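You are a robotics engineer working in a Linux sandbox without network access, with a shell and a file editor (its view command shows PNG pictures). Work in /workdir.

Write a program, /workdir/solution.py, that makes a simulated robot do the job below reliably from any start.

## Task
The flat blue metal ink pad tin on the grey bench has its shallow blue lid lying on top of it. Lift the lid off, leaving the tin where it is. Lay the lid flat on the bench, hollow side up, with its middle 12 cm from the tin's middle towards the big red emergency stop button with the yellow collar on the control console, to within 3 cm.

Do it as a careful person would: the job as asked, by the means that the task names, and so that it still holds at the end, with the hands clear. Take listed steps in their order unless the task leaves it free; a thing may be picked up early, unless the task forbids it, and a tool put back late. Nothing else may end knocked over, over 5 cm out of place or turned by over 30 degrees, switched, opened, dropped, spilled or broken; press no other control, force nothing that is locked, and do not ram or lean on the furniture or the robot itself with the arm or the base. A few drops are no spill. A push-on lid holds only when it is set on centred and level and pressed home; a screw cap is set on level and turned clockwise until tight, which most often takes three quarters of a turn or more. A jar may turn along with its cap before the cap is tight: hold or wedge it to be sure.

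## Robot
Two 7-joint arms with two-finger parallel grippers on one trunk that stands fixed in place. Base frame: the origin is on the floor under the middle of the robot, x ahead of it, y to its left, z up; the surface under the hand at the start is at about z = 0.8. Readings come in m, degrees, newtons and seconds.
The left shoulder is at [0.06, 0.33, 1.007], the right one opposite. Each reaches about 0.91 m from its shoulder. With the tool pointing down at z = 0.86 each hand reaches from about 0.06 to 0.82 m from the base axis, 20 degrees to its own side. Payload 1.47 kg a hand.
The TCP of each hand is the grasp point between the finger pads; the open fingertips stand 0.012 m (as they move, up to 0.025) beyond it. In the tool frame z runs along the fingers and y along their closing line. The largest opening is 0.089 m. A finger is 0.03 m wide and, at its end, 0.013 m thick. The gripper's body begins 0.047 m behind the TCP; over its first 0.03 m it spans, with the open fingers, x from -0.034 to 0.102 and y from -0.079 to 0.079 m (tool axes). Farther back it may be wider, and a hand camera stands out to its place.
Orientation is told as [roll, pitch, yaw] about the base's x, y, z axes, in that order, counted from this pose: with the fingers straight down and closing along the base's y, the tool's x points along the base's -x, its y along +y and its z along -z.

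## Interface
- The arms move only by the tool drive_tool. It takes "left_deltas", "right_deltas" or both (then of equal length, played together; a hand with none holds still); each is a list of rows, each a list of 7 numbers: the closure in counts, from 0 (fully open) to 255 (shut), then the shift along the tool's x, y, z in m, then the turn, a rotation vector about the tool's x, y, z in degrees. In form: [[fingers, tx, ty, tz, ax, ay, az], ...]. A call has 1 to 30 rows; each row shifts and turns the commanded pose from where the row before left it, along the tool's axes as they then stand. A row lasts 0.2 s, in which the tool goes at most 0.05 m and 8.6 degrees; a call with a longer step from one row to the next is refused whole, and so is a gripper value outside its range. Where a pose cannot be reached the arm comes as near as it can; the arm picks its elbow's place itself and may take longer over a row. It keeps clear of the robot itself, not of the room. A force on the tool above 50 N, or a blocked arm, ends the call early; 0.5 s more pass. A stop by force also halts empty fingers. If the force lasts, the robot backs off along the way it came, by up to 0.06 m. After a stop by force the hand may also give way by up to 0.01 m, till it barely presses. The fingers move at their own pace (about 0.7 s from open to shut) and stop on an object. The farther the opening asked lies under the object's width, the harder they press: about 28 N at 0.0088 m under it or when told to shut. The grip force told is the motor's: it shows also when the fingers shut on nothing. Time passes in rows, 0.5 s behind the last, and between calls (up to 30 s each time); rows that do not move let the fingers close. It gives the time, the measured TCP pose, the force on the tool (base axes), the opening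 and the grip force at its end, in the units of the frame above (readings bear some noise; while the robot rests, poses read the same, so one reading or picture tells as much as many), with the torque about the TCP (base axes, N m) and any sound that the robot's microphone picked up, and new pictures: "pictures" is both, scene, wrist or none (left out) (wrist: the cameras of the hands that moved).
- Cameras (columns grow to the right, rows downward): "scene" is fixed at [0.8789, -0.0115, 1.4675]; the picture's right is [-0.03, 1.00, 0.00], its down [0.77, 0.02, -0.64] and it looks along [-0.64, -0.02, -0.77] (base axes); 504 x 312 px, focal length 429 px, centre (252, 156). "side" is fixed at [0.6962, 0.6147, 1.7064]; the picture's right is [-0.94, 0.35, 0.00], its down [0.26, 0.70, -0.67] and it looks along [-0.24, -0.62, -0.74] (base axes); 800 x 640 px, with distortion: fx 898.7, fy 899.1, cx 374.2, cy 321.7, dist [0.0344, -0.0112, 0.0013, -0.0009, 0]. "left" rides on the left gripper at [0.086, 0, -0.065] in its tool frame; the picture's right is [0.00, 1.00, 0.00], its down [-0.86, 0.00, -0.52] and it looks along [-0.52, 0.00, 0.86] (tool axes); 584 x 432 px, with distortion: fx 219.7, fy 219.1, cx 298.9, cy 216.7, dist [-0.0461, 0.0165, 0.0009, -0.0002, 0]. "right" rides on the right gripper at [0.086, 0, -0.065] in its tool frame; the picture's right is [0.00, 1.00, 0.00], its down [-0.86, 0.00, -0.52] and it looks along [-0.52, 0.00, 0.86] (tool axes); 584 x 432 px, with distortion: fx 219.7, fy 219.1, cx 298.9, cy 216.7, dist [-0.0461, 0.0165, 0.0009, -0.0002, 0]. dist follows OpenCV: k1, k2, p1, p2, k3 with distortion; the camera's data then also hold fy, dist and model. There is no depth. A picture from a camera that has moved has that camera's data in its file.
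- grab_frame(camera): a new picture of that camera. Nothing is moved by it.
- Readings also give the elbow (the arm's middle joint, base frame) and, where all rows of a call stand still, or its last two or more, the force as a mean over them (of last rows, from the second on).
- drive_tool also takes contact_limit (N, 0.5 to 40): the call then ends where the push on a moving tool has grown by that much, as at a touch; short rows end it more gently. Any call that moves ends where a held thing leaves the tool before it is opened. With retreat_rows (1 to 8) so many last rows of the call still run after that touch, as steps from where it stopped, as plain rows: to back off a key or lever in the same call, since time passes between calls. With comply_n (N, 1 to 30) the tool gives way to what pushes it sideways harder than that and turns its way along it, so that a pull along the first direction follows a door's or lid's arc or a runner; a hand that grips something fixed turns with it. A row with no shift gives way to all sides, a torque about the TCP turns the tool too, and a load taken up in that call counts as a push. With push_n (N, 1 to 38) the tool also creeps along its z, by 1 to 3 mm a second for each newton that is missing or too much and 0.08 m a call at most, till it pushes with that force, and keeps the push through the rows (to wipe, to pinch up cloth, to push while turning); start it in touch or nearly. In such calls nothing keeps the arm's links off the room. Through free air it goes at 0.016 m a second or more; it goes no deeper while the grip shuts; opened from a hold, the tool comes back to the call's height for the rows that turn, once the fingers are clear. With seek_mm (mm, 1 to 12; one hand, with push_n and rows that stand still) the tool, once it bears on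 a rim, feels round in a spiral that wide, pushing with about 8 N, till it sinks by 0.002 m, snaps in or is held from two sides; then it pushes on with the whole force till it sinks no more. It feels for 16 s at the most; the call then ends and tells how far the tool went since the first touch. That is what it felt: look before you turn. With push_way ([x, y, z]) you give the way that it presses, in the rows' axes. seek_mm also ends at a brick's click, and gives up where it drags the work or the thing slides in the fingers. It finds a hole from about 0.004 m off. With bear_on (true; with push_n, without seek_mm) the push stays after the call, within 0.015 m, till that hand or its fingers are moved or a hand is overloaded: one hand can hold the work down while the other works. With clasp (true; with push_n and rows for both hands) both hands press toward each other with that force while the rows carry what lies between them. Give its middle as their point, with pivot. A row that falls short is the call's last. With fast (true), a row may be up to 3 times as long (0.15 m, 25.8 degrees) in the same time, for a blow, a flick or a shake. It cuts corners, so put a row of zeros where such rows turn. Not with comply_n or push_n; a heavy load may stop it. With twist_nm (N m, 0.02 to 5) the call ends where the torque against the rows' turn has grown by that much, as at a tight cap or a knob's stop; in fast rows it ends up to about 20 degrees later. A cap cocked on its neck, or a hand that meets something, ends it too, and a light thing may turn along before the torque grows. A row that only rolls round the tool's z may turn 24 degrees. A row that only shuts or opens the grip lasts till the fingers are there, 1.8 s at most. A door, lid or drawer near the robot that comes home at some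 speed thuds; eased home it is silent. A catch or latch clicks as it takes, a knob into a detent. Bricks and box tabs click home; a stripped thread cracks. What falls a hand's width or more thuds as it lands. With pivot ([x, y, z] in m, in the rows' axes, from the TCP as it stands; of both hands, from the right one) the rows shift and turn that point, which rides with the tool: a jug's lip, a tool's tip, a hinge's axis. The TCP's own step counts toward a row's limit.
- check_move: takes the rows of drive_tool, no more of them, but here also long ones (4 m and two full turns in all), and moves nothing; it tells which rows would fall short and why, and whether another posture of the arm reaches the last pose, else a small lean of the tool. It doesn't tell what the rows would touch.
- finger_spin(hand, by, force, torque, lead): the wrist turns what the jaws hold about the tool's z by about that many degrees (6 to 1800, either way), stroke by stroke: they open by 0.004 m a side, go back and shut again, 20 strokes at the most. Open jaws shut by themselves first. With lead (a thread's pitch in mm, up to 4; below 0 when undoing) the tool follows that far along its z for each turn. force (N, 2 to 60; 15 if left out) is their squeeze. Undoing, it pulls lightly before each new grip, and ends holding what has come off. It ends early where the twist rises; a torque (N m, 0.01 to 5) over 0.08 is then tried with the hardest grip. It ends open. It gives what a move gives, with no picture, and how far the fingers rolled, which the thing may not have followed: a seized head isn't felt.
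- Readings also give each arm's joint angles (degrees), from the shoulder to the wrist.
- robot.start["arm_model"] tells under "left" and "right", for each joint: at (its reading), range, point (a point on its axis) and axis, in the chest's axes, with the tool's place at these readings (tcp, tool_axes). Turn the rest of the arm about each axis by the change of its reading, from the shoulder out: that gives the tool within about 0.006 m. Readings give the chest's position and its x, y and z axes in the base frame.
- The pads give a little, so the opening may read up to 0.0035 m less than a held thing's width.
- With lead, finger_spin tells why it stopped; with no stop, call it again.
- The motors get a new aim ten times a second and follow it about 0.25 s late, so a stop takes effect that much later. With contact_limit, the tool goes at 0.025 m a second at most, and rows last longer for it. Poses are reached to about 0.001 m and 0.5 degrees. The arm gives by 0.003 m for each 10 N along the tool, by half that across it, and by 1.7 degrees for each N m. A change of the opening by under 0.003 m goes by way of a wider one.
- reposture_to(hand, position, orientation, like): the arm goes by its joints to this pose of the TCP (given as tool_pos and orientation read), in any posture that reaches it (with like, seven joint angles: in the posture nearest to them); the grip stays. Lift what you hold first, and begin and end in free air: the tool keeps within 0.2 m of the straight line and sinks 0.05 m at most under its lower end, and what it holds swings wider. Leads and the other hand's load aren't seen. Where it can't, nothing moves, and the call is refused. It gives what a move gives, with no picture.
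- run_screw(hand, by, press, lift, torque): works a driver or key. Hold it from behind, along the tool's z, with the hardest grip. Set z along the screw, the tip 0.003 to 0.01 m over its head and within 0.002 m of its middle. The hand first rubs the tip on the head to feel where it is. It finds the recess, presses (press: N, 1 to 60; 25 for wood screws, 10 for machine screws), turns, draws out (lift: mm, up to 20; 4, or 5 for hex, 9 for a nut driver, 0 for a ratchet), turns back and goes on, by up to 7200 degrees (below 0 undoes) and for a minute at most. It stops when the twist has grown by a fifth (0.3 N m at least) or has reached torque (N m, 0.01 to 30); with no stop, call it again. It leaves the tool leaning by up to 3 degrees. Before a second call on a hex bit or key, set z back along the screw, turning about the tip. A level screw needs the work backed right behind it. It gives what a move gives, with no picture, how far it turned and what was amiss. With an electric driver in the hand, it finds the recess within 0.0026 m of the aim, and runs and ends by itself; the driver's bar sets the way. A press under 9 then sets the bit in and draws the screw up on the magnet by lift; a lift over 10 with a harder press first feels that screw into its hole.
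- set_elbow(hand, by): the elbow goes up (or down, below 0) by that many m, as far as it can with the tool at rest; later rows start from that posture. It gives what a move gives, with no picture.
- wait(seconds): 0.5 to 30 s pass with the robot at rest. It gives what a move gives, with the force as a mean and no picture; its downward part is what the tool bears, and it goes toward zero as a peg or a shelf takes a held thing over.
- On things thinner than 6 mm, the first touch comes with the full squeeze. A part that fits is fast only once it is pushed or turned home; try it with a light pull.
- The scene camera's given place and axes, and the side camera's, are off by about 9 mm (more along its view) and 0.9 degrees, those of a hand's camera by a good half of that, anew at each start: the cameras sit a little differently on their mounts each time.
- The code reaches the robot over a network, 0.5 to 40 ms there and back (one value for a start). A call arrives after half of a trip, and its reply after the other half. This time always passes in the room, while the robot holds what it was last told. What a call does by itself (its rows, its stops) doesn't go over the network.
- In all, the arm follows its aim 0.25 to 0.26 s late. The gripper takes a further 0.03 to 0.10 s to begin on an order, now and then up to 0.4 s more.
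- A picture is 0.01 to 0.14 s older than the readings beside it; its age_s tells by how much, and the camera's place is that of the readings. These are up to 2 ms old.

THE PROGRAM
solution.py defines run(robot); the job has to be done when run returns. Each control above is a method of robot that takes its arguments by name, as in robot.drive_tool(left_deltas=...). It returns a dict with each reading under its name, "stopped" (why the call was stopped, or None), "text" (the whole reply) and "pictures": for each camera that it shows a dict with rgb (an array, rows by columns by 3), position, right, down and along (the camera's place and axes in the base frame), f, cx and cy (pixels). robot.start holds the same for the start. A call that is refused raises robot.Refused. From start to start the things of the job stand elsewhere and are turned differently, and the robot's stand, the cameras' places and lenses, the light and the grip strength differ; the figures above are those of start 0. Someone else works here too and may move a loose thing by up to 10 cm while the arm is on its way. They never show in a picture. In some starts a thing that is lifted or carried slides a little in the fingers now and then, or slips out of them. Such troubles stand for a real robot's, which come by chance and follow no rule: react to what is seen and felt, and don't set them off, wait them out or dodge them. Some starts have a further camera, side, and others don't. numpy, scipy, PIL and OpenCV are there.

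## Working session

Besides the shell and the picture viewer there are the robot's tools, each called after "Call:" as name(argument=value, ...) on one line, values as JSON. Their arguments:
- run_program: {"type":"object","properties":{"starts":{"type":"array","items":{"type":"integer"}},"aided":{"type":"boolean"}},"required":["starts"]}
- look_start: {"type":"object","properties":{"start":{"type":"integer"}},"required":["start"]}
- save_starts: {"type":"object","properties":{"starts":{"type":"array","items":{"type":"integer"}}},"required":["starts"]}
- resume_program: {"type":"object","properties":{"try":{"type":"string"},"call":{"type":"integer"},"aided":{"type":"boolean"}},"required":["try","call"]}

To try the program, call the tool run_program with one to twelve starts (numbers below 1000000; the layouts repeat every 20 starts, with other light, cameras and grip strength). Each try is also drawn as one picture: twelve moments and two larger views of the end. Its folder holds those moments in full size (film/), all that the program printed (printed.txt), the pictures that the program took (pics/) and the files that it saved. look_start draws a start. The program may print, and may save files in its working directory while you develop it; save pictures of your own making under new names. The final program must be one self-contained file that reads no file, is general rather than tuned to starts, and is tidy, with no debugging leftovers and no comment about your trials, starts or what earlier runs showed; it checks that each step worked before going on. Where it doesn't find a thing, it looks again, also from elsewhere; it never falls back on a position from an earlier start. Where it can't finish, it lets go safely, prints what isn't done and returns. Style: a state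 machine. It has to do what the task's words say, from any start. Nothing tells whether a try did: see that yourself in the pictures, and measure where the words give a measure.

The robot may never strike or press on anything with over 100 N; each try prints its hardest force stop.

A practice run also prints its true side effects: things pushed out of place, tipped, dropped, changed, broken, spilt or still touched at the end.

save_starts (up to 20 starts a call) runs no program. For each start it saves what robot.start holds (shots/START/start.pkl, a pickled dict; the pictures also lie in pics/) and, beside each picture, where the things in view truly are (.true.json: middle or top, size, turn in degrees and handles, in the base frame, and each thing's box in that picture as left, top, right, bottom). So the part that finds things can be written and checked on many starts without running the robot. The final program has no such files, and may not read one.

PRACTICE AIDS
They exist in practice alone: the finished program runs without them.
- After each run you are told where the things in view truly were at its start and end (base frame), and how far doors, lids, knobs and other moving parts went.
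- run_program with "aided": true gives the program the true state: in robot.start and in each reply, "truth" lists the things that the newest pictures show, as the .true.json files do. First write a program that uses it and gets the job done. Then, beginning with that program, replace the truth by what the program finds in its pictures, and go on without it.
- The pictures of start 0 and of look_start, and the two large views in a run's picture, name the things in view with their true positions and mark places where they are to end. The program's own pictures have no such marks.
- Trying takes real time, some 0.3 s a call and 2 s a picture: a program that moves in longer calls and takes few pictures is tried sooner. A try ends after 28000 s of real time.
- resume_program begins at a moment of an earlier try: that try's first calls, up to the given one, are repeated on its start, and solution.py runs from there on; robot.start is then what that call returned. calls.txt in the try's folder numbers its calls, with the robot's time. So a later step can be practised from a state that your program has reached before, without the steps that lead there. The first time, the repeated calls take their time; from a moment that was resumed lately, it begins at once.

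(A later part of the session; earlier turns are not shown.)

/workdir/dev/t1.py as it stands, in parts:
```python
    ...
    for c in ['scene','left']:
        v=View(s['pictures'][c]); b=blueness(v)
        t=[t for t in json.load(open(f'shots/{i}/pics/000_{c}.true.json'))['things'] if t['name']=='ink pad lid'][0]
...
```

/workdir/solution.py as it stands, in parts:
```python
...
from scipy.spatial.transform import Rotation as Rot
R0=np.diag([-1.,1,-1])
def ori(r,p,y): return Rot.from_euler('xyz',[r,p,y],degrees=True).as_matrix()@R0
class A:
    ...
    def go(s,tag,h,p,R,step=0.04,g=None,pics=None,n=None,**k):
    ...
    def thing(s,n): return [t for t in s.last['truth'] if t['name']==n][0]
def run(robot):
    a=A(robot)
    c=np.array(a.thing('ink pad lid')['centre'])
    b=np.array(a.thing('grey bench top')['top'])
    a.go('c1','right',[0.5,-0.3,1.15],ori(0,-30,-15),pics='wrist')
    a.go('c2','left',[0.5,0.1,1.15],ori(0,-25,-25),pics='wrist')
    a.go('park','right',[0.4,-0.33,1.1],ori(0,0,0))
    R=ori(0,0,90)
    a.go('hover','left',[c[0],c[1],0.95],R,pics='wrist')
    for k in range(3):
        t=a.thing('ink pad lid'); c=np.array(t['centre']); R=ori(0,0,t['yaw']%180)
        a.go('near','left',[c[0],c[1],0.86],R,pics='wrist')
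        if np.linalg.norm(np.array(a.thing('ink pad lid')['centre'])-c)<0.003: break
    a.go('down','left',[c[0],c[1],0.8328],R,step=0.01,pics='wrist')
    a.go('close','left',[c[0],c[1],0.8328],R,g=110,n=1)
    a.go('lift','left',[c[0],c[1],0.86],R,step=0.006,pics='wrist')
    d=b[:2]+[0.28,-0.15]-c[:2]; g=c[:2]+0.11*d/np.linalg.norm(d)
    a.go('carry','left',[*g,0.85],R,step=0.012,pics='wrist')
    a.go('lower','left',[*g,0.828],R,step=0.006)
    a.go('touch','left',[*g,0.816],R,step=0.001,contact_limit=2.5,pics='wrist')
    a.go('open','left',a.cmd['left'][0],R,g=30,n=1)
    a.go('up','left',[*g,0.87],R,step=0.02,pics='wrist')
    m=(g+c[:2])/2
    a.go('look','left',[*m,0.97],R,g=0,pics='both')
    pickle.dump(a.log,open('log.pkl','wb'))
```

Call:
run_program(starts=[0,1,2,3,4,5,6,7,8,9], aided=true)

```text
start 0: the program ran to its end; ended at 23 s after 14 calls; force stops 0; side effects: none; picture: runs/003_start0/film.png
truly, at the start (base frame, m): ink pad lid middle [0.545, 0.07, 0.815], turned -90.0 degrees; grey bench top top [0.7, -0.32, 0.8], turned -90.0 degrees; ink pad middle [0.545, 0.07, 0.805], turned -90.0 degrees; work carrier middle [0.679, -0.47, 0.837], turned -90.0 degrees
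truly, at the end (base frame, m): ink pad lid middle [0.614, -0.016, 0.804], turned -90.0 degrees; grey bench top top [0.7, -0.32, 0.8], turned -90.0 degrees; ink pad middle [0.545, 0.07, 0.805], turned -90.0 degrees; work carrier middle [0.679, -0.47, 0.837], turned -90.0 degrees; main switch middle [0.918, -0.18, 0.865], turned to 90.0 degrees (shut 0.0, open 90.0); fan switch middle [0.918, -0.245, 0.865], turned to 0.0 degrees (shut 0.0, open 120.0)
truly, parts that move: main switch turns from 0 (shut) to 90 (open) degrees: 90 at the start, 90 to 90 on the way, 90 at the end; fan switch turns from 0 (shut) to 120 (open) degrees: 0 at the start, 0 to 0 on the way, 0 at the end; belt switch turns from -50 (shut) to 50 (open) degrees: 0 at the start, 0 to 0 on the way, 0 at the end
c1 [-1.   1.5  2.6] gap 0.0887 0.0  1.6 ([0.545, 0.07, 0.815], -90.0, 0) ([0.545, 0.07, 0.805], -90.0, 0) []
c2 [-0.3  0.9 -0.1] gap 0.0886 0.0  3.3 ([0.545, 0.07, 0.815], -90.0, 0) ([0.545, 0.07, 0.805], -90.0, 0) []
park [0.2 0.8 0.3] gap 0.0887 0.1  4.8 []
hover [ 0.1 -0.3  2. ] gap 0.0886 0.0  8.3 ([0.545, 0.07, 0.815], -90.0, 0) ([0.545, 0.07, 0.805], -90.0, 0) []
near [ 0.4 -0.1 -1.1] gap 0.0886 0.1  9.5 ([0.545, 0.07, 0.815], -90.0, 0) ([0.545, 0.07, 0.805], -90.0, 0) []
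down [ 0.5  0.2 -1.1] gap 0.0886 0.1  10.6 ([0.545, 0.07, 0.815], -90.0, 0) ([0.545, 0.07, 0.805], -90.0, 0) []
close [ 0.6  0.  -1.1] gap 0.062 28.2  11.7 []
lift [-0.2  0.7  0. ] gap 0.062 27.7  13.2 ([0.545, 0.07, 0.843], -90.0, 0) ([0.545, 0.07, 0.805], -90.0, 0) []
carry [-1.1  0.4  0.1] gap 0.062 28.0  15.9 ([0.613, -0.016, 0.832], -90.0, 2) ([0.545, 0.07, 0.805], -90.0, 0) []
lower [-0.7  0.2  0.1] gap 0.062 27.8  17.3 []
touch [ 0.7 -0.   7.3] gap 0.062 27.9 stopped in row 8 (left hand): the force on the tool changed by as much as was asked; the c 19.5 ([0.615, -0.016, 0.805], -90.0, 2) ([0.545, 0.07, 0.805], -90.0, 0) []
open [ 0.   0.  -0.1] gap 0.078 0.0  20.2 []
up [0.7 0.7 0.8] gap 0.078 0.1  21.3 ([0.614, -0.016, 0.804], -90.0, 0) ([0.545, 0.07, 0.805], -90.0, 0) []
look [-0.1  1.2  0.6] gap 0.0888 0.0  23.2 ([0.614, -0.016, 0.804], -90.0, 0) ([0.545, 0.07, 0.805], -90.0, 0) []

start 1: the program ran to its end; ended at 23 s after 14 calls; force stops 0; side effects: none; picture: runs/003_start1/film.png
truly, at the start (base frame, m): ink pad lid middle [0.59, 0.07, 0.815], turned -90.0 degrees; grey bench top top [0.75, -0.32, 0.8], turned -90.0 degrees; ink pad middle [0.59, 0.07, 0.805], turned -90.0 degrees
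truly, at the end (base frame, m): ink pad lid middle [0.605, 0.042, 0.815], turned -80.0 degrees; grey bench top top [0.75, -0.32, 0.8], turned -90.0 degrees; ink pad middle [0.59, 0.07, 0.805], turned -90.0 degrees; main switch middle [0.968, -0.18, 0.865], turned to 90.0 degrees (shut 0.0, open 90.0); work carrier middle [0.729, -0.47, 0.837], turned -90.0 degrees
truly, parts that move: main switch turns from 0 (shut) to 90 (open) degrees: 90 at the start, 90 to 90 on the way, 90 at the end; fan switch turns from 0 (shut) to 120 (open) degrees: 0 at the start, 0 to 0 on the way, 0 at the end; belt switch turns from -50 (shut) to 50 (open) degrees: 0 at the start, 0 to 0 on the way, 0 at the end
c1 [-0.8 -1.   0.4] gap 0.0888 0.0  1.8 ([0.59, 0.07, 0.815], -90.0, 0) ([0.59, 0.07, 0.805], -90.0, 0) []
c2 [-0.5  0.   1.7] gap 0.0889 0.0  3.4 ([0.59, 0.07, 0.815], -90.0, 0) ([0.59, 0.07, 0.805], -90.0, 0) []
park [-1.5 -0.1 -0.1] gap 0.0888 0.0  5.0 []
hover [-1.2 -0.7 -2. ] gap 0.0889 0.1  8.6 ([0.59, 0.07, 0.815], -90.0, 0) ([0.59, 0.07, 0.805], -90.0, 0) []
near [-1.5 -0.1 -0.2] gap 0.0889 0.1  9.8 ([0.59, 0.07, 0.815], -90.0, 0) ([0.59, 0.07, 0.805], -90.0, 0) []
down [-0.6  0.5 -0.4] gap 0.0889 0.1  10.9 ([0.59, 0.07, 0.815], -90.0, 0) ([0.59, 0.07, 0.805], -90.0, 0) []
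close [-0.7  0.7 -0.8] gap 0.062 25.6  12.1 []
lift [-0.3  0.8  0. ] gap 0.062 25.5  13.6 ([0.59, 0.07, 0.842], -90.0, 0) ([0.59, 0.07, 0.805], -90.0, 0) []
carry [-24.9  28.8   2.9] gap 0.0511 0.0 stopped in row 8 (left hand): the held thing left the tool; the commanded pose is now the  15.8 ([0.605, 0.05, 0.815], -90.0, 0) ([0.59, 0.07, 0.805], -90.0, 0) []
lower [-1.  -0.5  2.5] gap 0.0511 1.2  17.9 []
touch [ 0.8 -0.1 10.9] gap 0.0505 0.6 stopped in row 5 (left hand): the force on the tool changed by as much as was asked; the c 19.4 ([0.612, 0.005, 0.843], -80.0, 79) ([0.59, 0.07, 0.805], -90.0, 0) []
open [-0.8  0.6 -0.1] gap 0.0781 0.0  20.6 []
up [-1.8  0.5  0. ] gap 0.0781 0.2  21.9 ([0.605, 0.042, 0.815], -80.0, 0) ([0.59, 0.07, 0.805], -90.0, 0) []
look [-1.5  0.3  1.1] gap 0.089 0.0  23.2 ([0.605, 0.042, 0.815], -80.0, 0) ([0.59, 0.07, 0.805], -90.0, 0) []

start 2: the program ran to its end; ended at 24 s after 14 calls; force stops 0; side effects: none; picture: runs/003_start2/film.png
truly, at the start (base frame, m): ink pad lid middle [0.466, 0.02, 0.815], turned -90.0 degrees; grey bench top top [0.7, -0.37, 0.8], turned -90.0 degrees; work carrier middle [0.679, -0.52, 0.837], turned -90.0 degrees; ink pad middle [0.466, 0.02, 0.805], turned -90.0 degrees; dusting brush middle [0.81, -0.492, 0.808], turned -90.0 degrees; fan switch middle [0.918, -0.295, 0.865], turned to 0.0 degrees (shut 0.0, open 120.0); belt switch middle [0.918, -0.363, 0.865], turned to 0.0 degrees (shut -50.0, open 50.0); main switch middle [0.918, -0.23, 0.865], turned to 90.0 degrees (shut 0.0, open 90.0); table direction switch middle [0.918, -0.43, 0.865], turned to 0.0 degrees (shut 0.0, open 90.0)
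truly, at the end (base frame, m): ink pad lid middle [0.543, -0.06, 0.804], turned -90.0 degrees; grey bench top top [0.7, -0.37, 0.8], turned -90.0 degrees; ink pad middle [0.466, 0.02, 0.805], turned -90.0 degrees; work carrier middle [0.679, -0.52, 0.837], turned -90.0 degrees
truly, parts that move: fan switch turns from 0 (shut) to 120 (open) degrees: 0 at the start, 0 to 0 on the way, 0 at the end; belt switch turns from -50 (shut) to 50 (open) degrees: 0 at the start, 0 to 0 on the way, 0 at the end; main switch turns from 0 (shut) to 90 (open) degrees: 90 at the start, 90 to 90 on the way, 90 at the end; table direction switch turns from 0 (shut) to 90 (open) degrees: 0 at the start, 0 to 0 on the way, 0 at the end
c1 [0.3 0.3 0.6] gap 0.0887 0.0  1.6 ([0.466, 0.02, 0.815], -90.0, 0) ([0.466, 0.02, 0.805], -90.0, 0) []
c2 [ 0.8 -0.1  0. ] gap 0.0888 0.0  3.1 ([0.466, 0.02, 0.815], -90.0, 0) ([0.466, 0.02, 0.805], -90.0, 0) []
park [-0.1  0.1  1.1] gap 0.0887 0.1  4.7 []
hover [-0.6  0.7  0.1] gap 0.0888 0.0  8.2 ([0.466, 0.02, 0.815], -90.0, 0) ([0.466, 0.02, 0.805], -90.0, 0) []
near [ 1.2  0.6 -0.1] gap 0.0888 0.2  9.3 ([0.466, 0.02, 0.815], -90.0, 0) ([0.466, 0.02, 0.805], -90.0, 0) []
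down [0.3 0.1 0.1] gap 0.0888 0.1  10.5 ([0.466, 0.02, 0.815], -90.0, 0) ([0.466, 0.02, 0.805], -90.0, 0) []
close [ 0.3  0.2 -0.2] gap 0.0618 28.0  11.6 []
lift [ 0.7  0.2 -0.1] gap 0.0618 27.9  13.2 ([0.467, 0.02, 0.842], -90.0, 0) ([0.466, 0.02, 0.805], -90.0, 0) []
carry [ 0.5  0.5 -1.2] gap 0.0618 27.7  15.7 ([0.542, -0.06, 0.831], -90.0, 0) ([0.466, 0.02, 0.805], -90.0, 0) []
lower [ 0.7  0.3 -0.9] gap 0.0618 27.8  17.1 []
touch [0.8 0.2 6. ] gap 0.0618 27.5 stopped in row 9 (left hand): the force on the tool changed by as much as was asked; the c 19.3 ([0.543, -0.06, 0.804], -90.0, 0) ([0.466, 0.02, 0.805], -90.0, 0) []
open [0. 0. 0.] gap 0.0786 0.0  20.6 []
up [-0.2 -0.2  0.3] gap 0.0786 0.0  21.7 ([0.543, -0.06, 0.804], -90.0, 0) ([0.466, 0.02, 0.805], -90.0, 0) []
look [1.4 1.4 0.6] gap 0.0889 0.1  23.6 ([0.543, -0.06, 0.804], -90.0, 0) ([0.466, 0.02, 0.805], -90.0, 0) []

start 3: the program ran to its end; ended at 24 s after 14 calls; force stops 0; side effects: none; picture: runs/003_start3/film.png
truly, at the start (base frame, m): ink pad lid middle [0.615, 0.07, 0.815], turned -90.0 degrees; grey bench top top [0.75, -0.32, 0.8], turned -90.0 degrees; ink pad middle [0.615, 0.07, 0.805], turned -90.0 degrees
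truly, at the end (base frame, m): ink pad lid middle [0.623, 0.035, 0.815], turned -85.0 degrees; grey bench top top [0.75, -0.32, 0.8], turned -90.0 degrees; ink pad middle [0.615, 0.07, 0.805], turned -90.0 degrees; main switch middle [0.968, -0.18, 0.865], turned to 90.0 degrees (shut 0.0, open 90.0); fan switch middle [0.968, -0.245, 0.865], turned to 0.0 degrees (shut 0.0, open 120.0); work carrier middle [0.729, -0.47, 0.837], turned -90.0 degrees
truly, parts that move: main switch turns from 0 (shut) to 90 (open) degrees: 90 at the start, 90 to 90 on the way, 90 at the end; fan switch turns from 0 (shut) to 120 (open) degrees: 0 at the start, 0 to 0 on the way, 0 at the end; belt switch turns from -50 (shut) to 50 (open) degrees: 0 at the start, 0 to 0 on the way, 0 at the end
c1 [ 1.2  1.  -1.1] gap 0.0888 0.0  1.8 ([0.615, 0.07, 0.815], -90.0, 0) ([0.615, 0.07, 0.805], -90.0, 0) []
c2 [-0.8 -0.6 -0.7] gap 0.089 0.1  3.4 ([0.615, 0.07, 0.815], -90.0, 0) ([0.615, 0.07, 0.805], -90.0, 0) []
park [-0.1  0.7  0. ] gap 0.0888 0.1  4.9 []
hover [-0.6  0.4  1.7] gap 0.089 0.1  8.4 ([0.615, 0.07, 0.815], -90.0, 0) ([0.615, 0.07, 0.805], -90.0, 0) []
near [ 0.  -0.6 -1.5] gap 0.089 0.0  9.7 ([0.615, 0.07, 0.815], -90.0, 0) ([0.615, 0.07, 0.805], -90.0, 0) []
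down [-0.6  0.3 -1.3] gap 0.089 0.0  11.0 ([0.615, 0.07, 0.815], -90.0, 0) ([0.615, 0.07, 0.805], -90.0, 0) []
close [-0.6  0.3 -1.3] gap 0.0618 21.4  12.1 []
lift [-0.7 -0.9  0.3] gap 0.0508 0.1  13.7 ([0.611, 0.069, 0.818], -90.0, 5) ([0.615, 0.07, 0.805], -90.0, 0) []
carry [-62.2  79.1   9. ] gap 0.0508 0.1 stopped in row 3 (left hand): the held thing left the tool; the commanded pose is now the  14.6 ([0.611, 0.069, 0.815], -90.0, 0) ([0.615, 0.07, 0.805], -90.0, 0) []
lower [0.7 0.5 2.9] gap 0.0513 0.4  18.8 []
touch [ 0.4  0.5 14.9] gap 0.0513 0.4 stopped in row 3 (left hand): the force on the tool changed by as much as was asked; the c 19.9 ([0.623, 0.033, 0.816], -82.0, 16) ([0.615, 0.07, 0.805], -90.0, 0) []
open [0.8 0.  0.1] gap 0.0782 0.1  21.1 []
up [-0.6 -0.7  0. ] gap 0.0782 0.1  22.1 ([0.623, 0.035, 0.815], -85.0, 0) ([0.615, 0.07, 0.805], -90.0, 0) []
look [-0.5 -2.2 -1.3] gap 0.0889 0.1  23.9 ([0.623, 0.035, 0.815], -85.0, 0) ([0.615, 0.07, 0.805], -90.0, 0) []

start 4: the program ran to its end; ended at 23 s after 14 calls; force stops 0; side effects: none; picture: runs/003_start4/film.png
truly, at the start (base frame, m): ink pad lid middle [0.645, 0.156, 0.815], turned -90.0 degrees; grey bench top top [0.7, -0.27, 0.8], turned -90.0 degrees; ink pad middle [0.645, 0.156, 0.805], turned -90.0 degrees; work carrier middle [0.679, -0.42, 0.837], turned -90.0 degrees
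truly, at the end (base frame, m): ink pad lid middle [0.7, 0.06, 0.804], turned -90.0 degrees; grey bench top top [0.7, -0.27, 0.8], turned -90.0 degrees; ink pad middle [0.645, 0.156, 0.805], turned -90.0 degrees; main switch middle [0.918, -0.13, 0.865], turned to 90.0 degrees (shut 0.0, open 90.0); work carrier middle [0.679, -0.42, 0.837], turned -90.0 degrees; fan switch middle [0.918, -0.195, 0.865], turned to 0.0 degrees (shut 0.0, open 120.0)
truly, parts that move: main switch turns from 0 (shut) to 90 (open) degrees: 90 at the start, 90 to 90 on the way, 90 at the end; fan switch turns from 0 (shut) to 120 (open) degrees: 0 at the start, 0 to 0 on the way, 0 at the end; belt switch turns from -50 (shut) to 50 (open) degrees: 0 at the start, 0 to 0 on the way, 0 at the end; table direction switch turns from 0 (shut) to 90 (open) degrees: 0 at the start, 0 to 0 on the way, 0 at the end
c1 [ 0.9 -0.7  0.4] gap 0.0888 0.0  1.6 ([0.645, 0.156, 0.815], -90.0, 0) ([0.645, 0.156, 0.805], -90.0, 0) []
c2 [ 1.5 -0.3 -0.1] gap 0.0889 0.0  3.5 ([0.645, 0.156, 0.815], -90.0, 0) ([0.645, 0.156, 0.805], -90.0, 0) []
park [0.5 0.5 0.1] gap 0.0888 0.0  5.1 []
hover [0.7 0.1 0. ] gap 0.0889 0.1  8.7 ([0.645, 0.156, 0.815], -90.0, 0) ([0.645, 0.156, 0.805], -90.0, 0) []
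near [1.  1.  0.7] gap 0.0889 0.0  9.8 ([0.645, 0.156, 0.815], -90.0, 0) ([0.645, 0.156, 0.805], -90.0, 0) []
down [ 0.8  0.8 -0.4] gap 0.0889 0.1  10.9 ([0.645, 0.156, 0.815], -90.0, 0) ([0.645, 0.156, 0.805], -90.0, 0) []
close [ 0.7  0.6 -0.7] gap 0.0621 20.5  12.0 []
lift [ 0.7  0.3 -0.2] gap 0.0621 20.9  13.6 ([0.646, 0.155, 0.843], -90.0, 0) ([0.645, 0.156, 0.805], -90.0, 0) []
carry [-0.2 -0.4 -1. ] gap 0.0621 20.5  16.1 ([0.7, 0.06, 0.832], -90.0, 0) ([0.645, 0.156, 0.805], -90.0, 0) []
lower [-0.2  0.1 -0.1] gap 0.0621 21.0  17.4 []
touch [ 0.2 -0.1  5. ] gap 0.0621 20.7 stopped in row 11 (left hand): the force on the tool changed by as much as was asked; the  20.1 ([0.7, 0.06, 0.804], -90.0, 0) ([0.645, 0.156, 0.805], -90.0, 0) []
open [ 0.   0.  -0.1] gap 0.0785 0.0  20.9 []
up [-1.   1.1 -0.9] gap 0.0785 0.1  22.0 ([0.7, 0.06, 0.804], -90.0, 0) ([0.645, 0.156, 0.805], -90.0, 0) []
look [-0.6  1.1 -0.5] gap 0.0888 0.1  23.3 ([0.7, 0.06, 0.804], -90.0, 0) ([0.645, 0.156, 0.805], -90.0, 0) []

start 5: the program ran to its end; ended at 24 s after 14 calls; force stops 0; side effects: none; picture: runs/003_start5/film.png
truly, at the start (base frame, m): ink pad lid middle [0.638, 0.12, 0.815], turned -90.0 degrees; grey bench top top [0.65, -0.27, 0.8], turned -90.0 degrees; ink pad middle [0.638, 0.12, 0.805], turned -90.0 degrees
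truly, at the end (base frame, m): ink pad lid middle [0.689, 0.021, 0.804], turned -90.0 degrees; grey bench top top [0.65, -0.27, 0.8], turned -90.0 degrees; ink pad middle [0.638, 0.12, 0.805], turned -90.0 degrees; main switch middle [0.868, -0.13, 0.865], turned to 90.0 degrees (shut 0.0, open 90.0); fan switch middle [0.868, -0.195, 0.865], turned to 0.0 degrees (shut 0.0, open 120.0); work carrier middle [0.629, -0.42, 0.837], turned -90.0 degrees; belt switch middle [0.868, -0.263, 0.865], turned to 0.0 degrees (shut -50.0, open 50.0)
truly, parts that move: tester contact arm turns from 0 (shut) to 150 (open) degrees: 150 at the start, 150 to 150 on the way, 150 at the end; main switch turns from 0 (shut) to 90 (open) degrees: 90 at the start, 90 to 90 on the way, 90 at the end; fan switch turns from 0 (shut) to 120 (open) degrees: 0 at the start, 0 to 0 on the way, 0 at the end; belt switch turns from -50 (shut) to 50 (open) degrees: 0 at the start, 0 to 0 on the way, 0 at the end; table direction switch turns from 0 (shut) to 90 (open) degrees: 0 at the start, 0 to 0 on the way, 0 at the end; reset button slides from 0 (shut) to 4 (open) mm: -0 at the start, -0 to -0 on the way, -0 at the end; index button slides from 0 (shut) to 4 (open) mm: -0 at the start, -0 to -0 on the way, -0 at the end
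c1 [ 2.5 -1.5 -1.8] gap 0.0887 0.0  1.8 ([0.638, 0.12, 0.815], -90.0, 0) ([0.638, 0.12, 0.805], -90.0, 0) []
c2 [ 0.9 -0.6 -1.2] gap 0.0886 0.1  3.4 ([0.638, 0.12, 0.815], -90.0, 0) ([0.638, 0.12, 0.805], -90.0, 0) []
park [-0.3  2.4 -1.4] gap 0.0887 0.1  5.1 []
hover [-0.4 -0.3  2. ] gap 0.0886 0.1  8.6 ([0.638, 0.12, 0.815], -90.0, 0) ([0.638, 0.12, 0.805], -90.0, 0) []
near [0.6 1.1 1.6] gap 0.0886 0.0  9.7 ([0.638, 0.12, 0.815], -90.0, 0) ([0.638, 0.12, 0.805], -90.0, 0) []
down [1.  1.7 0.3] gap 0.0886 0.0  10.8 ([0.638, 0.12, 0.815], -90.0, 0) ([0.638, 0.12, 0.805], -90.0, 0) []
close [0.  1.3 0.2] gap 0.0619 23.5  12.0 []
lift [ 0.3  2.6 -0.4] gap 0.0619 23.0  13.5 ([0.638, 0.121, 0.842], -90.0, 0) ([0.638, 0.12, 0.805], -90.0, 0) []
carry [-0.2 -0.   0.1] gap 0.0619 22.5  16.0 ([0.69, 0.022, 0.832], -90.0, 0) ([0.638, 0.12, 0.805], -90.0, 0) []
lower [-0.9  0.8 -1.1] gap 0.0619 22.6  17.4 []
touch [-0.9 -0.8  6. ] gap 0.0619 23.1 stopped in row 11 (left hand): the force on the tool changed by as much as was asked; the  20.1 ([0.689, 0.021, 0.804], -90.0, 0) ([0.638, 0.12, 0.805], -90.0, 0) []
open [ 0.9  0.3 -0.5] gap 0.0785 0.2  20.8 []
up [-0.2  0.6 -2.9] gap 0.0785 0.1  22.0 ([0.689, 0.021, 0.804], -90.0, 0) ([0.638, 0.12, 0.805], -90.0, 0) []
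look [ 4.6 -0.9 -5.5] gap 0.0886 0.1  23.9 ([0.689, 0.021, 0.804], -90.0, 0) ([0.638, 0.12, 0.805], -90.0, 0) []

start 6: the program ran to its end; ended at 23 s after 14 calls; force stops 0; side effects: none; picture: runs/003_start6/film.png
truly, at the start (base frame, m): ink pad lid middle [0.631, 0.07, 0.815], turned -90.0 degrees; grey bench top top [0.75, -0.32, 0.8], turned -90.0 degrees; ink pad middle [0.631, 0.07, 0.805], turned -90.0 degrees
truly, at the end (base frame, m): ink pad lid middle [0.692, -0.014, 0.804], turned -90.0 degrees; grey bench top top [0.75, -0.32, 0.8], turned -90.0 degrees; ink pad middle [0.631, 0.07, 0.805], turned -90.0 degrees; main switch middle [0.968, -0.18, 0.865], turned to 90.0 degrees (shut 0.0, open 90.0); fan switch middle [0.968, -0.245, 0.865], turned to 0.0 degrees (shut 0.0, open 120.0); work carrier middle [0.729, -0.47, 0.837], turned -90.0 degrees
truly, parts that move: main switch turns from 0 (shut) to 90 (open) degrees: 90 at the start, 90 to 90 on the way, 90 at the end; fan switch turns from 0 (shut) to 120 (open) degrees: 0 at the start, 0 to 0 on the way, 0 at the end; belt switch turns from -50 (shut) to 50 (open) degrees: 0 at the start, 0 to 0 on the way, 0 at the end
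c1 [ 0.   0.3 -0.2] gap 0.0888 0.0  1.8 ([0.631, 0.07, 0.815], -90.0, 0) ([0.631, 0.07, 0.805], -90.0, 0) []
c2 [ 2.3 -0.1  1.8] gap 0.0885 0.0  3.3 ([0.631, 0.07, 0.815], -90.0, 0) ([0.631, 0.07, 0.805], -90.0, 0) []
park [-0.7  1.6  0.9] gap 0.0888 0.1  4.9 []
hover [-0.8 -0.7  0.8] gap 0.0885 0.0  8.4 ([0.631, 0.07, 0.815], -90.0, 0) ([0.631, 0.07, 0.805], -90.0, 0) []
near [-0.2  1.1 -1. ] gap 0.0885 0.1  9.7 ([0.631, 0.07, 0.815], -90.0, 0) ([0.631, 0.07, 0.805], -90.0, 0) []
down [-0.3  0.5 -0.5] gap 0.0885 0.0  10.9 ([0.631, 0.07, 0.815], -90.0, 0) ([0.631, 0.07, 0.805], -90.0, 0) []
close [-0.3  0.6 -0.5] gap 0.0621 28.3  12.1 []
lift [-0.4  0.2  0.7] gap 0.0621 28.4  13.6 ([0.631, 0.07, 0.843], -90.0, 0) ([0.631, 0.07, 0.805], -90.0, 0) []
carry [-3.7  5.7 -0.2] gap 0.0621 27.4  16.1 ([0.693, -0.013, 0.832], -90.0, 0) ([0.631, 0.07, 0.805], -90.0, 0) []
lower [-4.1  5.5  0. ] gap 0.0621 27.6  17.5 []
touch [-4.2  5.7  5.5] gap 0.0621 27.7 stopped in row 9 (left hand): the force on the tool changed by as much as was asked; the c 19.9 ([0.692, -0.014, 0.804], -90.0, 0) ([0.631, 0.07, 0.805], -90.0, 0) []
open [-0.7  0.1  0.6] gap 0.0785 0.1  20.9 []
up [ -4.5   4.2 -28.1] gap 0.0785 0.1  22.0 ([0.692, -0.014, 0.804], -90.0, 0) ([0.631, 0.07, 0.805], -90.0, 0) []
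look [ -3.3   5.4 -27.8] gap 0.0887 0.0  23.4 ([0.692, -0.014, 0.804], -90.0, 0) ([0.631, 0.07, 0.805], -90.0, 0) []

start 7: the program ran to its end; ended at 23 s after 14 calls; force stops 0; side effects: none; picture: runs/003_start7/film.png
truly, at the start (base frame, m): ink pad lid middle [0.502, 0.12, 0.815], turned -90.0 degrees; grey bench top top [0.75, -0.27, 0.8], turned -90.0 degrees; ink pad middle [0.502, 0.12, 0.805], turned -90.0 degrees; work carrier middle [0.729, -0.42, 0.837], turned -90.0 degrees
truly, at the end (base frame, m): ink pad lid middle [0.58, 0.041, 0.804], turned -90.0 degrees; grey bench top top [0.75, -0.27, 0.8], turned -90.0 degrees; ink pad middle [0.502, 0.12, 0.805], turned -90.0 degrees; work carrier middle [0.729, -0.42, 0.837], turned -90.0 degrees
truly, parts that move: main switch turns from 0 (shut) to 90 (open) degrees: 90 at the start, 90 to 90 on the way, 90 at the end
c1 [-0.6  0.7 -0.6] gap 0.089 0.1  1.8 ([0.502, 0.12, 0.815], -90.0, 0) ([0.502, 0.12, 0.805], -90.0, 0) []
c2 [ 0.3 -1.2  0.1] gap 0.089 0.0  3.5 ([0.502, 0.12, 0.815], -90.0, 0) ([0.502, 0.12, 0.805], -90.0, 0) []
park [-0.2  0.   0.4] gap 0.089 0.1  5.0 []
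hover [0.  0.3 0.4] gap 0.089 0.1  8.6 ([0.502, 0.12, 0.815], -90.0, 0) ([0.502, 0.12, 0.805], -90.0, 0) []
near [0.8 0.7 1. ] gap 0.089 0.1  9.8 ([0.502, 0.12, 0.815], -90.0, 0) ([0.502, 0.12, 0.805], -90.0, 0) []
down [ 0.1 -0.2  0. ] gap 0.089 0.0  10.9 ([0.502, 0.12, 0.815], -90.0, 0) ([0.502, 0.12, 0.805], -90.0, 0) []
close [ 0.1 -0.1 -0.2] gap 0.0619 22.9  11.8 []
lift [0.  0.4 0.7] gap 0.0619 8.1  13.3 ([0.502, 0.12, 0.843], -90.0, 0) ([0.502, 0.12, 0.805], -90.0, 0) []
carry [-0.  -0.   0.2] gap 0.0619 23.5  15.8 ([0.579, 0.041, 0.832], -90.0, 0) ([0.502, 0.12, 0.805], -90.0, 0) []
lower [ 0.5 -0.3 -0.1] gap 0.0619 24.1  17.2 []
touch [ 0.6 -0.3  5.5] gap 0.0619 23.8 stopped in row 10 (left hand): the force on the tool changed by as much as was asked; the  19.6 ([0.58, 0.041, 0.804], -90.0, 0) ([0.502, 0.12, 0.805], -90.0, 0) []
open [0. 0. 0.] gap 0.0782 0.1  20.5 []
up [-1.  -0.2  0.3] gap 0.0782 0.0  21.8 ([0.58, 0.041, 0.804], -90.0, 0) ([0.502, 0.12, 0.805], -90.0, 0) []
look [-1.7  0.4 -0.3] gap 0.0887 0.1  23.1 ([0.58, 0.041, 0.804], -90.0, 0) ([0.502, 0.12, 0.805], -90.0, 0) []

start 8: the program ran to its end; ended at 23 s after 14 calls; force stops 0; side effects: ink pad lid doesn't lie flat; picture: runs/003_start8/film.png
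truly, at the start (base frame, m): ink pad lid middle [0.559, 0.07, 0.815], turned -90.0 degrees; grey bench top top [0.65, -0.32, 0.8], turned -90.0 degrees; ink pad middle [0.559, 0.07, 0.805], turned -90.0 degrees; work carrier middle [0.629, -0.47, 0.837], turned -90.0 degrees
truly, at the end (base frame, m): ink pad lid middle [0.598, 0.02, 0.812], turned -91.0 degrees; grey bench top top [0.65, -0.32, 0.8], turned -90.0 degrees; ink pad middle [0.559, 0.07, 0.805], turned -90.0 degrees; main switch middle [0.868, -0.18, 0.865], turned to 90.0 degrees (shut 0.0, open 90.0); work carrier middle [0.629, -0.47, 0.837], turned -90.0 degrees; fan switch middle [0.868, -0.245, 0.865], turned to 0.0 degrees (shut 0.0, open 120.0); belt switch middle [0.868, -0.313, 0.865], turned to 0.0 degrees (shut -50.0, open 50.0)
truly, parts that move: main switch turns from 0 (shut) to 90 (open) degrees: 90 at the start, 90 to 90 on the way, 90 at the end; fan switch turns from 0 (shut) to 120 (open) degrees: 0 at the start, 0 to 0 on the way, 0 at the end; belt switch turns from -50 (shut) to 50 (open) degrees: 0 at the start, 0 to 0 on the way, 0 at the end; table direction switch turns from 0 (shut) to 90 (open) degrees: 0 at the start, 0 to 0 on the way, 0 at the end
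c1 [-0.4  0.1 -0.3] gap 0.0888 0.0  1.6 ([0.559, 0.07, 0.815], -90.0, 0) ([0.559, 0.07, 0.805], -90.0, 0) []
c2 [ 1.  -0.5 -0.1] gap 0.0887 0.1  3.1 ([0.559, 0.07, 0.815], -90.0, 0) ([0.559, 0.07, 0.805], -90.0, 0) []
park [-1.4 -0.1  0.3] gap 0.0888 0.1  4.7 []
hover [1.  0.6 0.4] gap 0.0887 0.0  8.2 ([0.559, 0.07, 0.815], -90.0, 0) ([0.559, 0.07, 0.805], -90.0, 0) []
near [ 0.4  0.3 -1.2] gap 0.0887 0.0  9.3 ([0.559, 0.07, 0.815], -90.0, 0) ([0.559, 0.07, 0.805], -90.0, 0) []
down [-0.3  0.7 -1.2] gap 0.0887 0.1  10.5 ([0.559, 0.07, 0.815], -90.0, 0) ([0.559, 0.07, 0.805], -90.0, 0) []
close [-0.1  0.7  0. ] gap 0.062 25.9  11.6 []
lift [-0.3 -0.4 -0.9] gap 0.062 26.2  13.2 ([0.559, 0.069, 0.841], -90.0, 0) ([0.559, 0.07, 0.805], -90.0, 0) []
carry [-3.5  2.3  0.3] gap 0.0508 0.1 stopped in row 10 (left hand): the held thing left the tool; the commanded pose is now the 15.9 ([0.598, 0.021, 0.812], -91.0, 15) ([0.559, 0.07, 0.805], -90.0, 0) []
lower [ 0.7 -0.3  2.8] gap 0.0511 0.7  17.2 []
touch [ 1.1 -0.7 15. ] gap 0.0511 0.5 stopped in row 4 (left hand): the force on the tool changed by as much as was asked; the c 18.5 ([0.597, 0.02, 0.813], -93.0, 12) ([0.559, 0.07, 0.805], -90.0, 0) []
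open [-0.9  0.1 -0.7] gap 0.0781 0.1  19.7 []
up [-0.8  0.2 -0.3] gap 0.0781 0.2  20.6 ([0.598, 0.02, 0.812], -91.0, 14) ([0.559, 0.07, 0.805], -90.0, 0) []
look [ 0.6 -0.1 -2.7] gap 0.0891 0.0  22.6 ([0.598, 0.02, 0.812], -91.0, 14) ([0.559, 0.07, 0.805], -90.0, 0) []

start 9: the program ran to its end; ended at 24 s after 14 calls; force stops 0; side effects: none; picture: runs/003_start9/film.png
truly, at the start (base frame, m): ink pad lid middle [0.645, 0.127, 0.815], turned -90.0 degrees; grey bench top top [0.7, -0.32, 0.8], turned -90.0 degrees; ink pad middle [0.645, 0.127, 0.805], turned -90.0 degrees; work carrier middle [0.679, -0.47, 0.837], turned -90.0 degrees
truly, at the end (base frame, m): ink pad lid middle [0.699, 0.031, 0.804], turned -90.0 degrees; grey bench top top [0.7, -0.32, 0.8], turned -90.0 degrees; ink pad middle [0.645, 0.127, 0.805], turned -90.0 degrees; main switch middle [0.918, -0.18, 0.865], turned to 90.0 degrees (shut 0.0, open 90.0); work carrier middle [0.679, -0.47, 0.837], turned -90.0 degrees; fan switch middle [0.918, -0.245, 0.865], turned to 0.0 degrees (shut 0.0, open 120.0)
truly, parts that move: main switch turns from 0 (shut) to 90 (open) degrees: 90 at the start, 90 to 90 on the way, 90 at the end; fan switch turns from 0 (shut) to 120 (open) degrees: 0 at the start, 0 to 0 on the way, 0 at the end; belt switch turns from -50 (shut) to 50 (open) degrees: 0 at the start, 0 to 0 on the way, 0 at the end
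c1 [-0.1  0.4  0.8] gap 0.0888 0.1  1.6 ([0.645, 0.127, 0.815], -90.0, 0) ([0.645, 0.127, 0.805], -90.0, 0) []
c2 [-0.2  0.2  0.1] gap 0.0887 0.1  3.1 ([0.645, 0.127, 0.815], -90.0, 0) ([0.645, 0.127, 0.805], -90.0, 0) []
park [-0.4  0.2 -0.2] gap 0.0888 0.0  4.8 []
hover [ 0.4  0.6 -0.1] gap 0.0887 0.1  8.4 ([0.645, 0.127, 0.815], -90.0, 0) ([0.645, 0.127, 0.805], -90.0, 0) []
near [1.1 0.1 0.5] gap 0.0887 0.0  9.6 ([0.645, 0.127, 0.815], -90.0, 0) ([0.645, 0.127, 0.805], -90.0, 0) []
down [ 0.2  0.7 -0.1] gap 0.0887 0.0  10.7 ([0.645, 0.127, 0.815], -90.0, 0) ([0.645, 0.127, 0.805], -90.0, 0) []
close [ 0.1  0.6 -0.3] gap 0.0618 27.3  11.8 []
lift [-0.8 -0.3  0. ] gap 0.0618 27.7  13.3 ([0.644, 0.126, 0.842], -90.0, 0) ([0.645, 0.127, 0.805], -90.0, 0) []
carry [0.3 0.4 0.3] gap 0.0618 28.1  15.9 ([0.699, 0.031, 0.833], -90.0, 0) ([0.645, 0.127, 0.805], -90.0, 0) []
lower [-0.2  0.3 -0.1] gap 0.0618 27.9  17.2 []
touch [0.1 0.2 6. ] gap 0.0618 27.6 stopped in row 10 (left hand): the force on the tool changed by as much as was asked; the  19.8 ([0.699, 0.031, 0.804], -90.0, 0) ([0.645, 0.127, 0.805], -90.0, 0) []
open [-0.1  0.  -0.1] gap 0.0785 0.1  20.5 []
up [0.1 0.4 0. ] gap 0.0785 0.0  21.8 ([0.699, 0.031, 0.804], -90.0, 0) ([0.645, 0.127, 0.805], -90.0, 0) []
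look [ 0.1 -0.2 -0.2] gap 0.0888 0.1  23.7 ([0.699, 0.031, 0.804], -90.0, 0) ([0.645, 0.127, 0.805], -90.0, 0) []
```

```bash
cd /workdir; cat > dev/show.py <<'E'
import sys,pickle,cv2,numpy as np
# show.py out cols scale run:tag[:cam] ...
out,cols,sc=sys.argv[1],int(sys.argv[2]),float(sys.argv[3]); ims=[]
for a in sys.argv[4:]:
    r,tag,*c=a.split(':'); log=pickle.load(open(f'runs/{r}/log.pkl','rb'))
    l=[l for t,l in log if t==tag][-1]; p=l['pictures']; c=c[0] if c else [k for k in p if k!='scene'][0]
    im=cv2.resize(p[c]['rgb'][:,:,::-1],(int(584*sc),int(432*sc)),interpolation=cv2.INTER_CUBIC); cv2.putText(im,a,(3,14),0,0.5,(0,0,255),1); ims.append(im)
while len(ims)%cols: ims.append(np.zeros_like(ims[0]))
cv2.imwrite(out,np.vstack([np.hstack(ims[k:k+cols]) for k in range(0,len(ims),cols)]))
E
python3 dev/show.py pics/a.png 3 1.1 003_start0:down 003_start0:lift 003_start0:carry 003_start0:up 003_start0:look 003_start3:lift 003_start1:look 003_start3:look 003_start8:look 003_start8:carry 003_start8:up 003_start1:carry
```

```text
(no output)
```

View /workdir/pics/a.png

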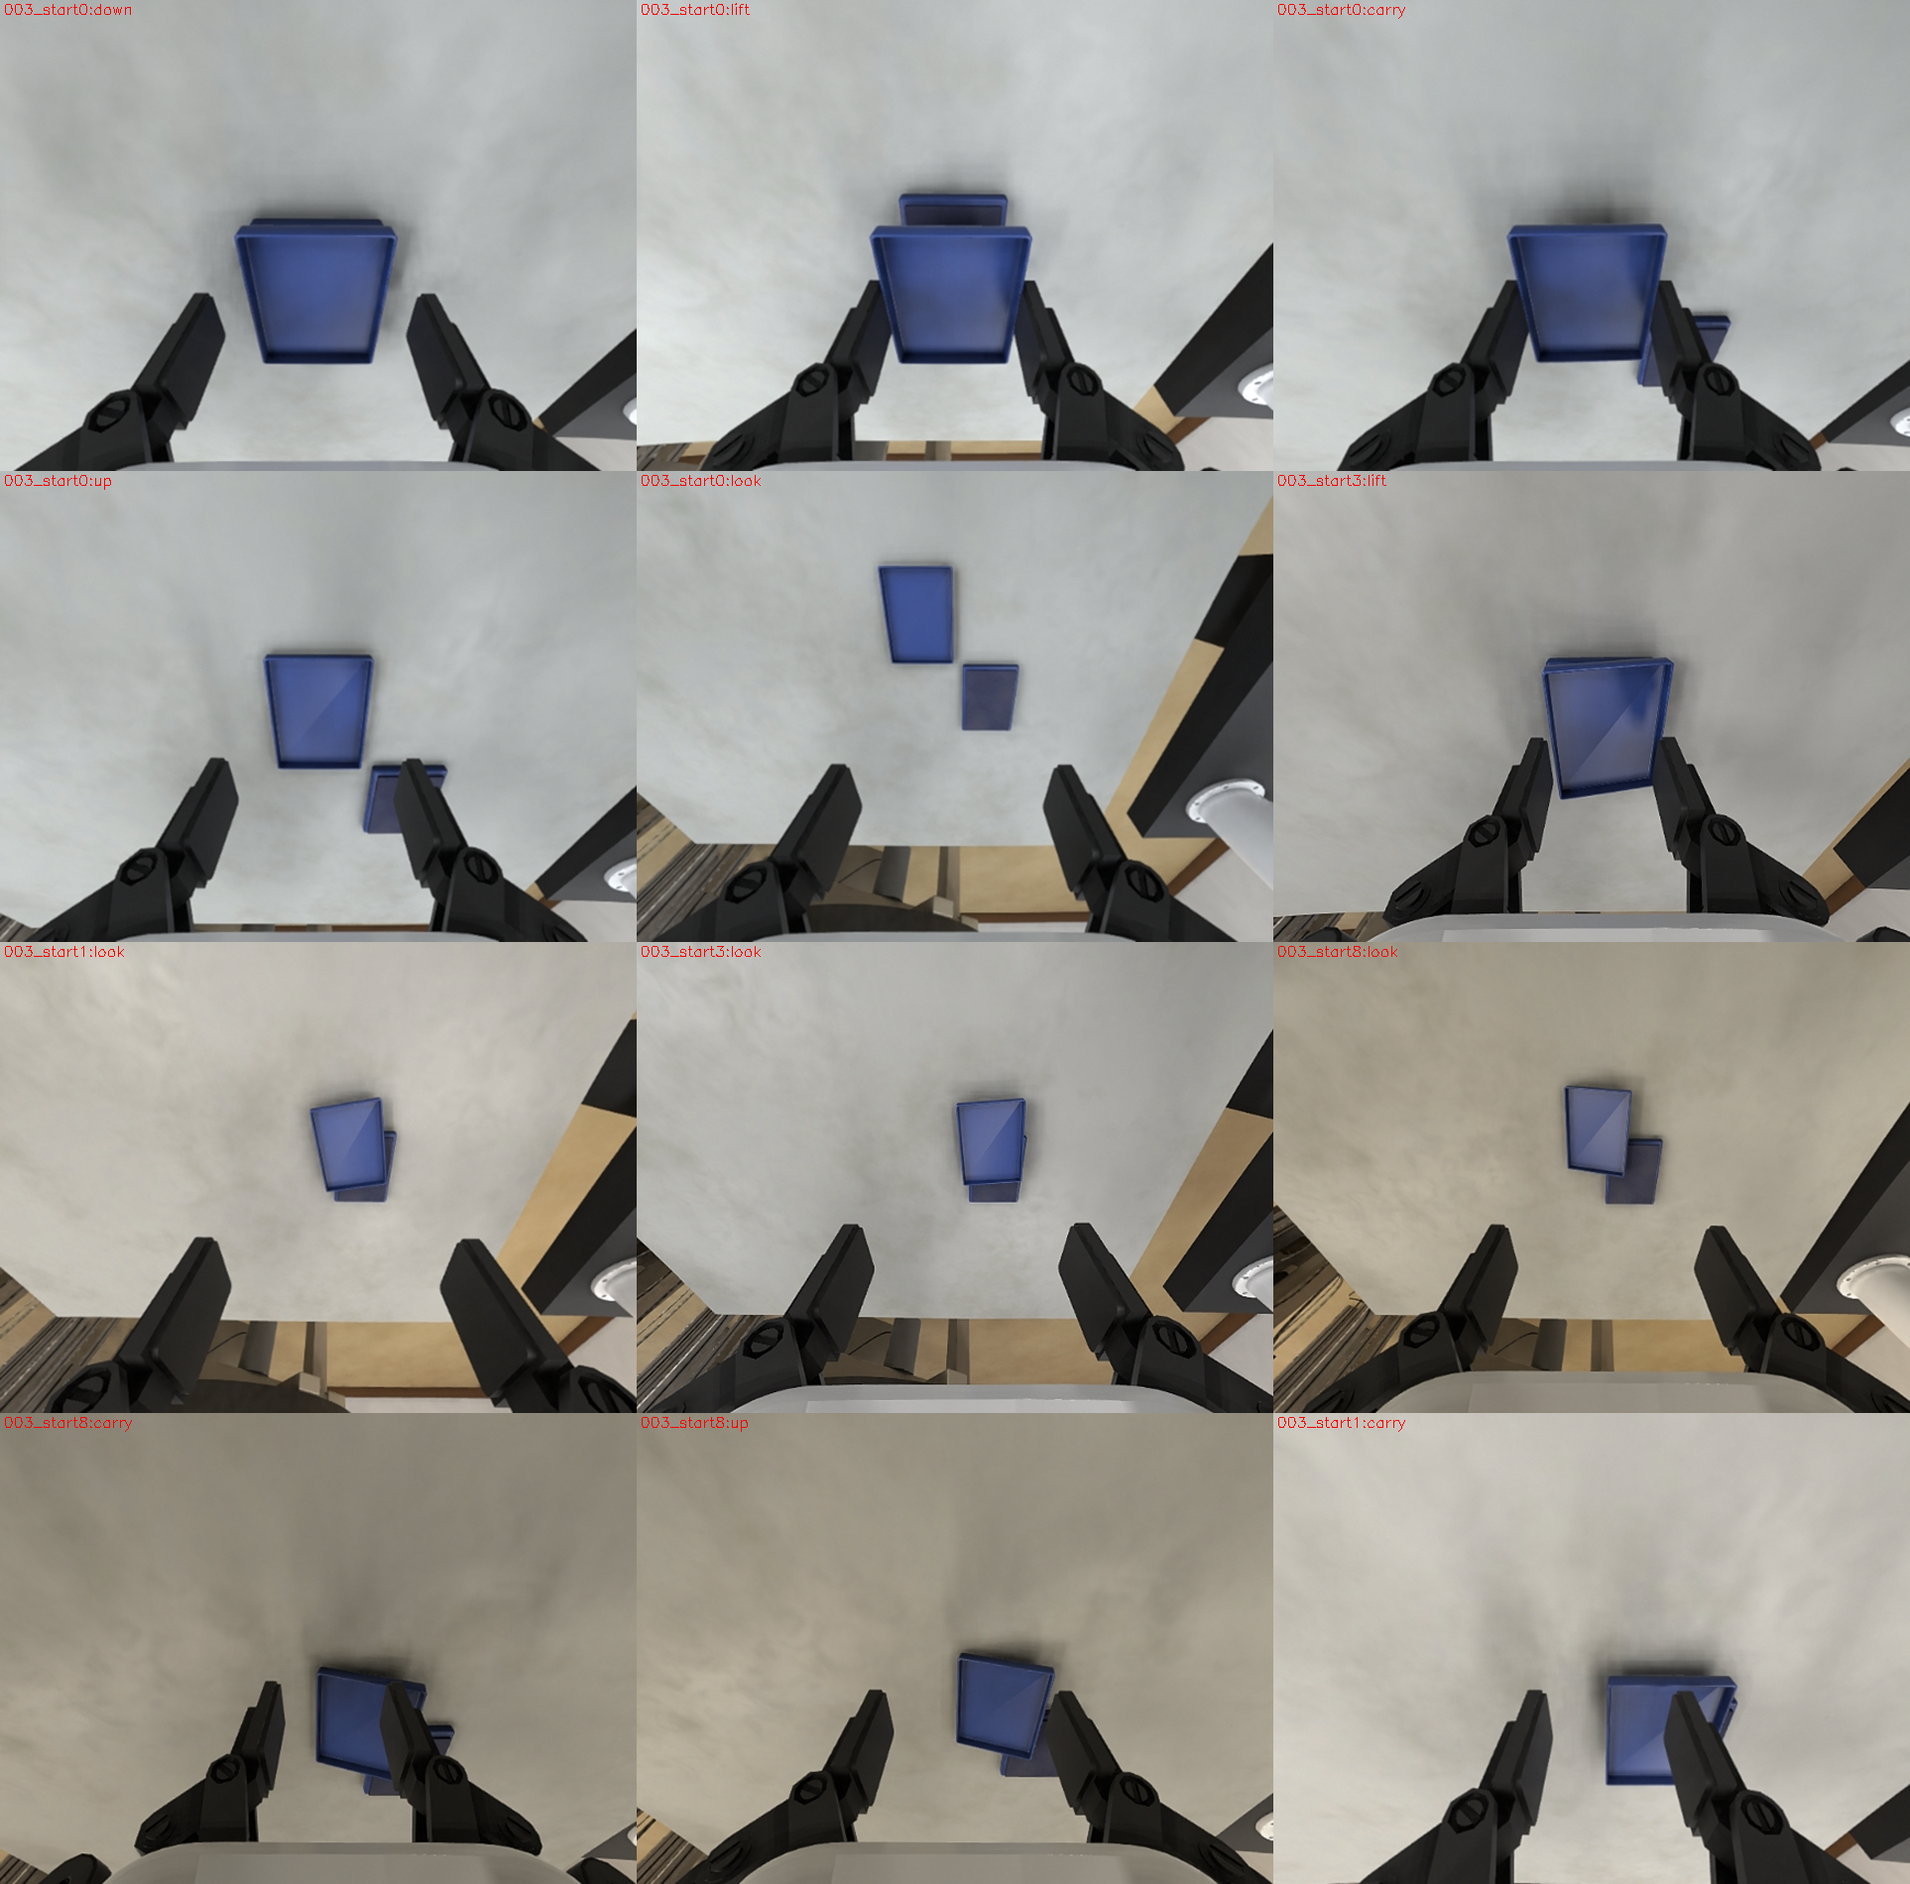

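```bash
cd /workdir; cp solution.py dev/aided1.py; python3 - <<'E'
s=open('solution.py').read()
s=s.replace("R0=np.diag","import builtins\nF=open('notes.txt','w')\ndef print(*a): builtins.print(*a,file=F,flush=True)\nR0=np.diag",1)
s=s.replace("0.8328","0.828").replace("g=110","g=140")
s=s.replace("""    a.go('lower',""","""    if a.last['left_finger_gap']>0.057: put(a,g,R)
    else: a.go('rise','left',a.cmd['left'][0]+[0,0,0.04],R,g=0)
    m=(g+c[:2])/2
    a.go('look','left',[*m,0.97],R,g=0,pics='wrist')
    t=np.array(a.thing('ink pad lid')['centre'])
    a.go('look2','left',[t[0]-0.03,t[1]+0.02,0.9],R,g=0,pics='wrist')
    a.go('look3','left',[t[0]+0.02,t[1]+0.02,0.9],R,g=0,pics='wrist')
    pickle.dump(a.log,open('log.pkl','wb'))
def put(a,g,R):
    a.go('lower',""")
s=s[:s.rindex("    m=(g+c")]
s=s.replace("""    a.go('carry'""","""    if a.last['left_finger_gap']>0.057: a.go('carry'""")
open('solution.py','w').write(s)
E
```

```text
(no output)
```

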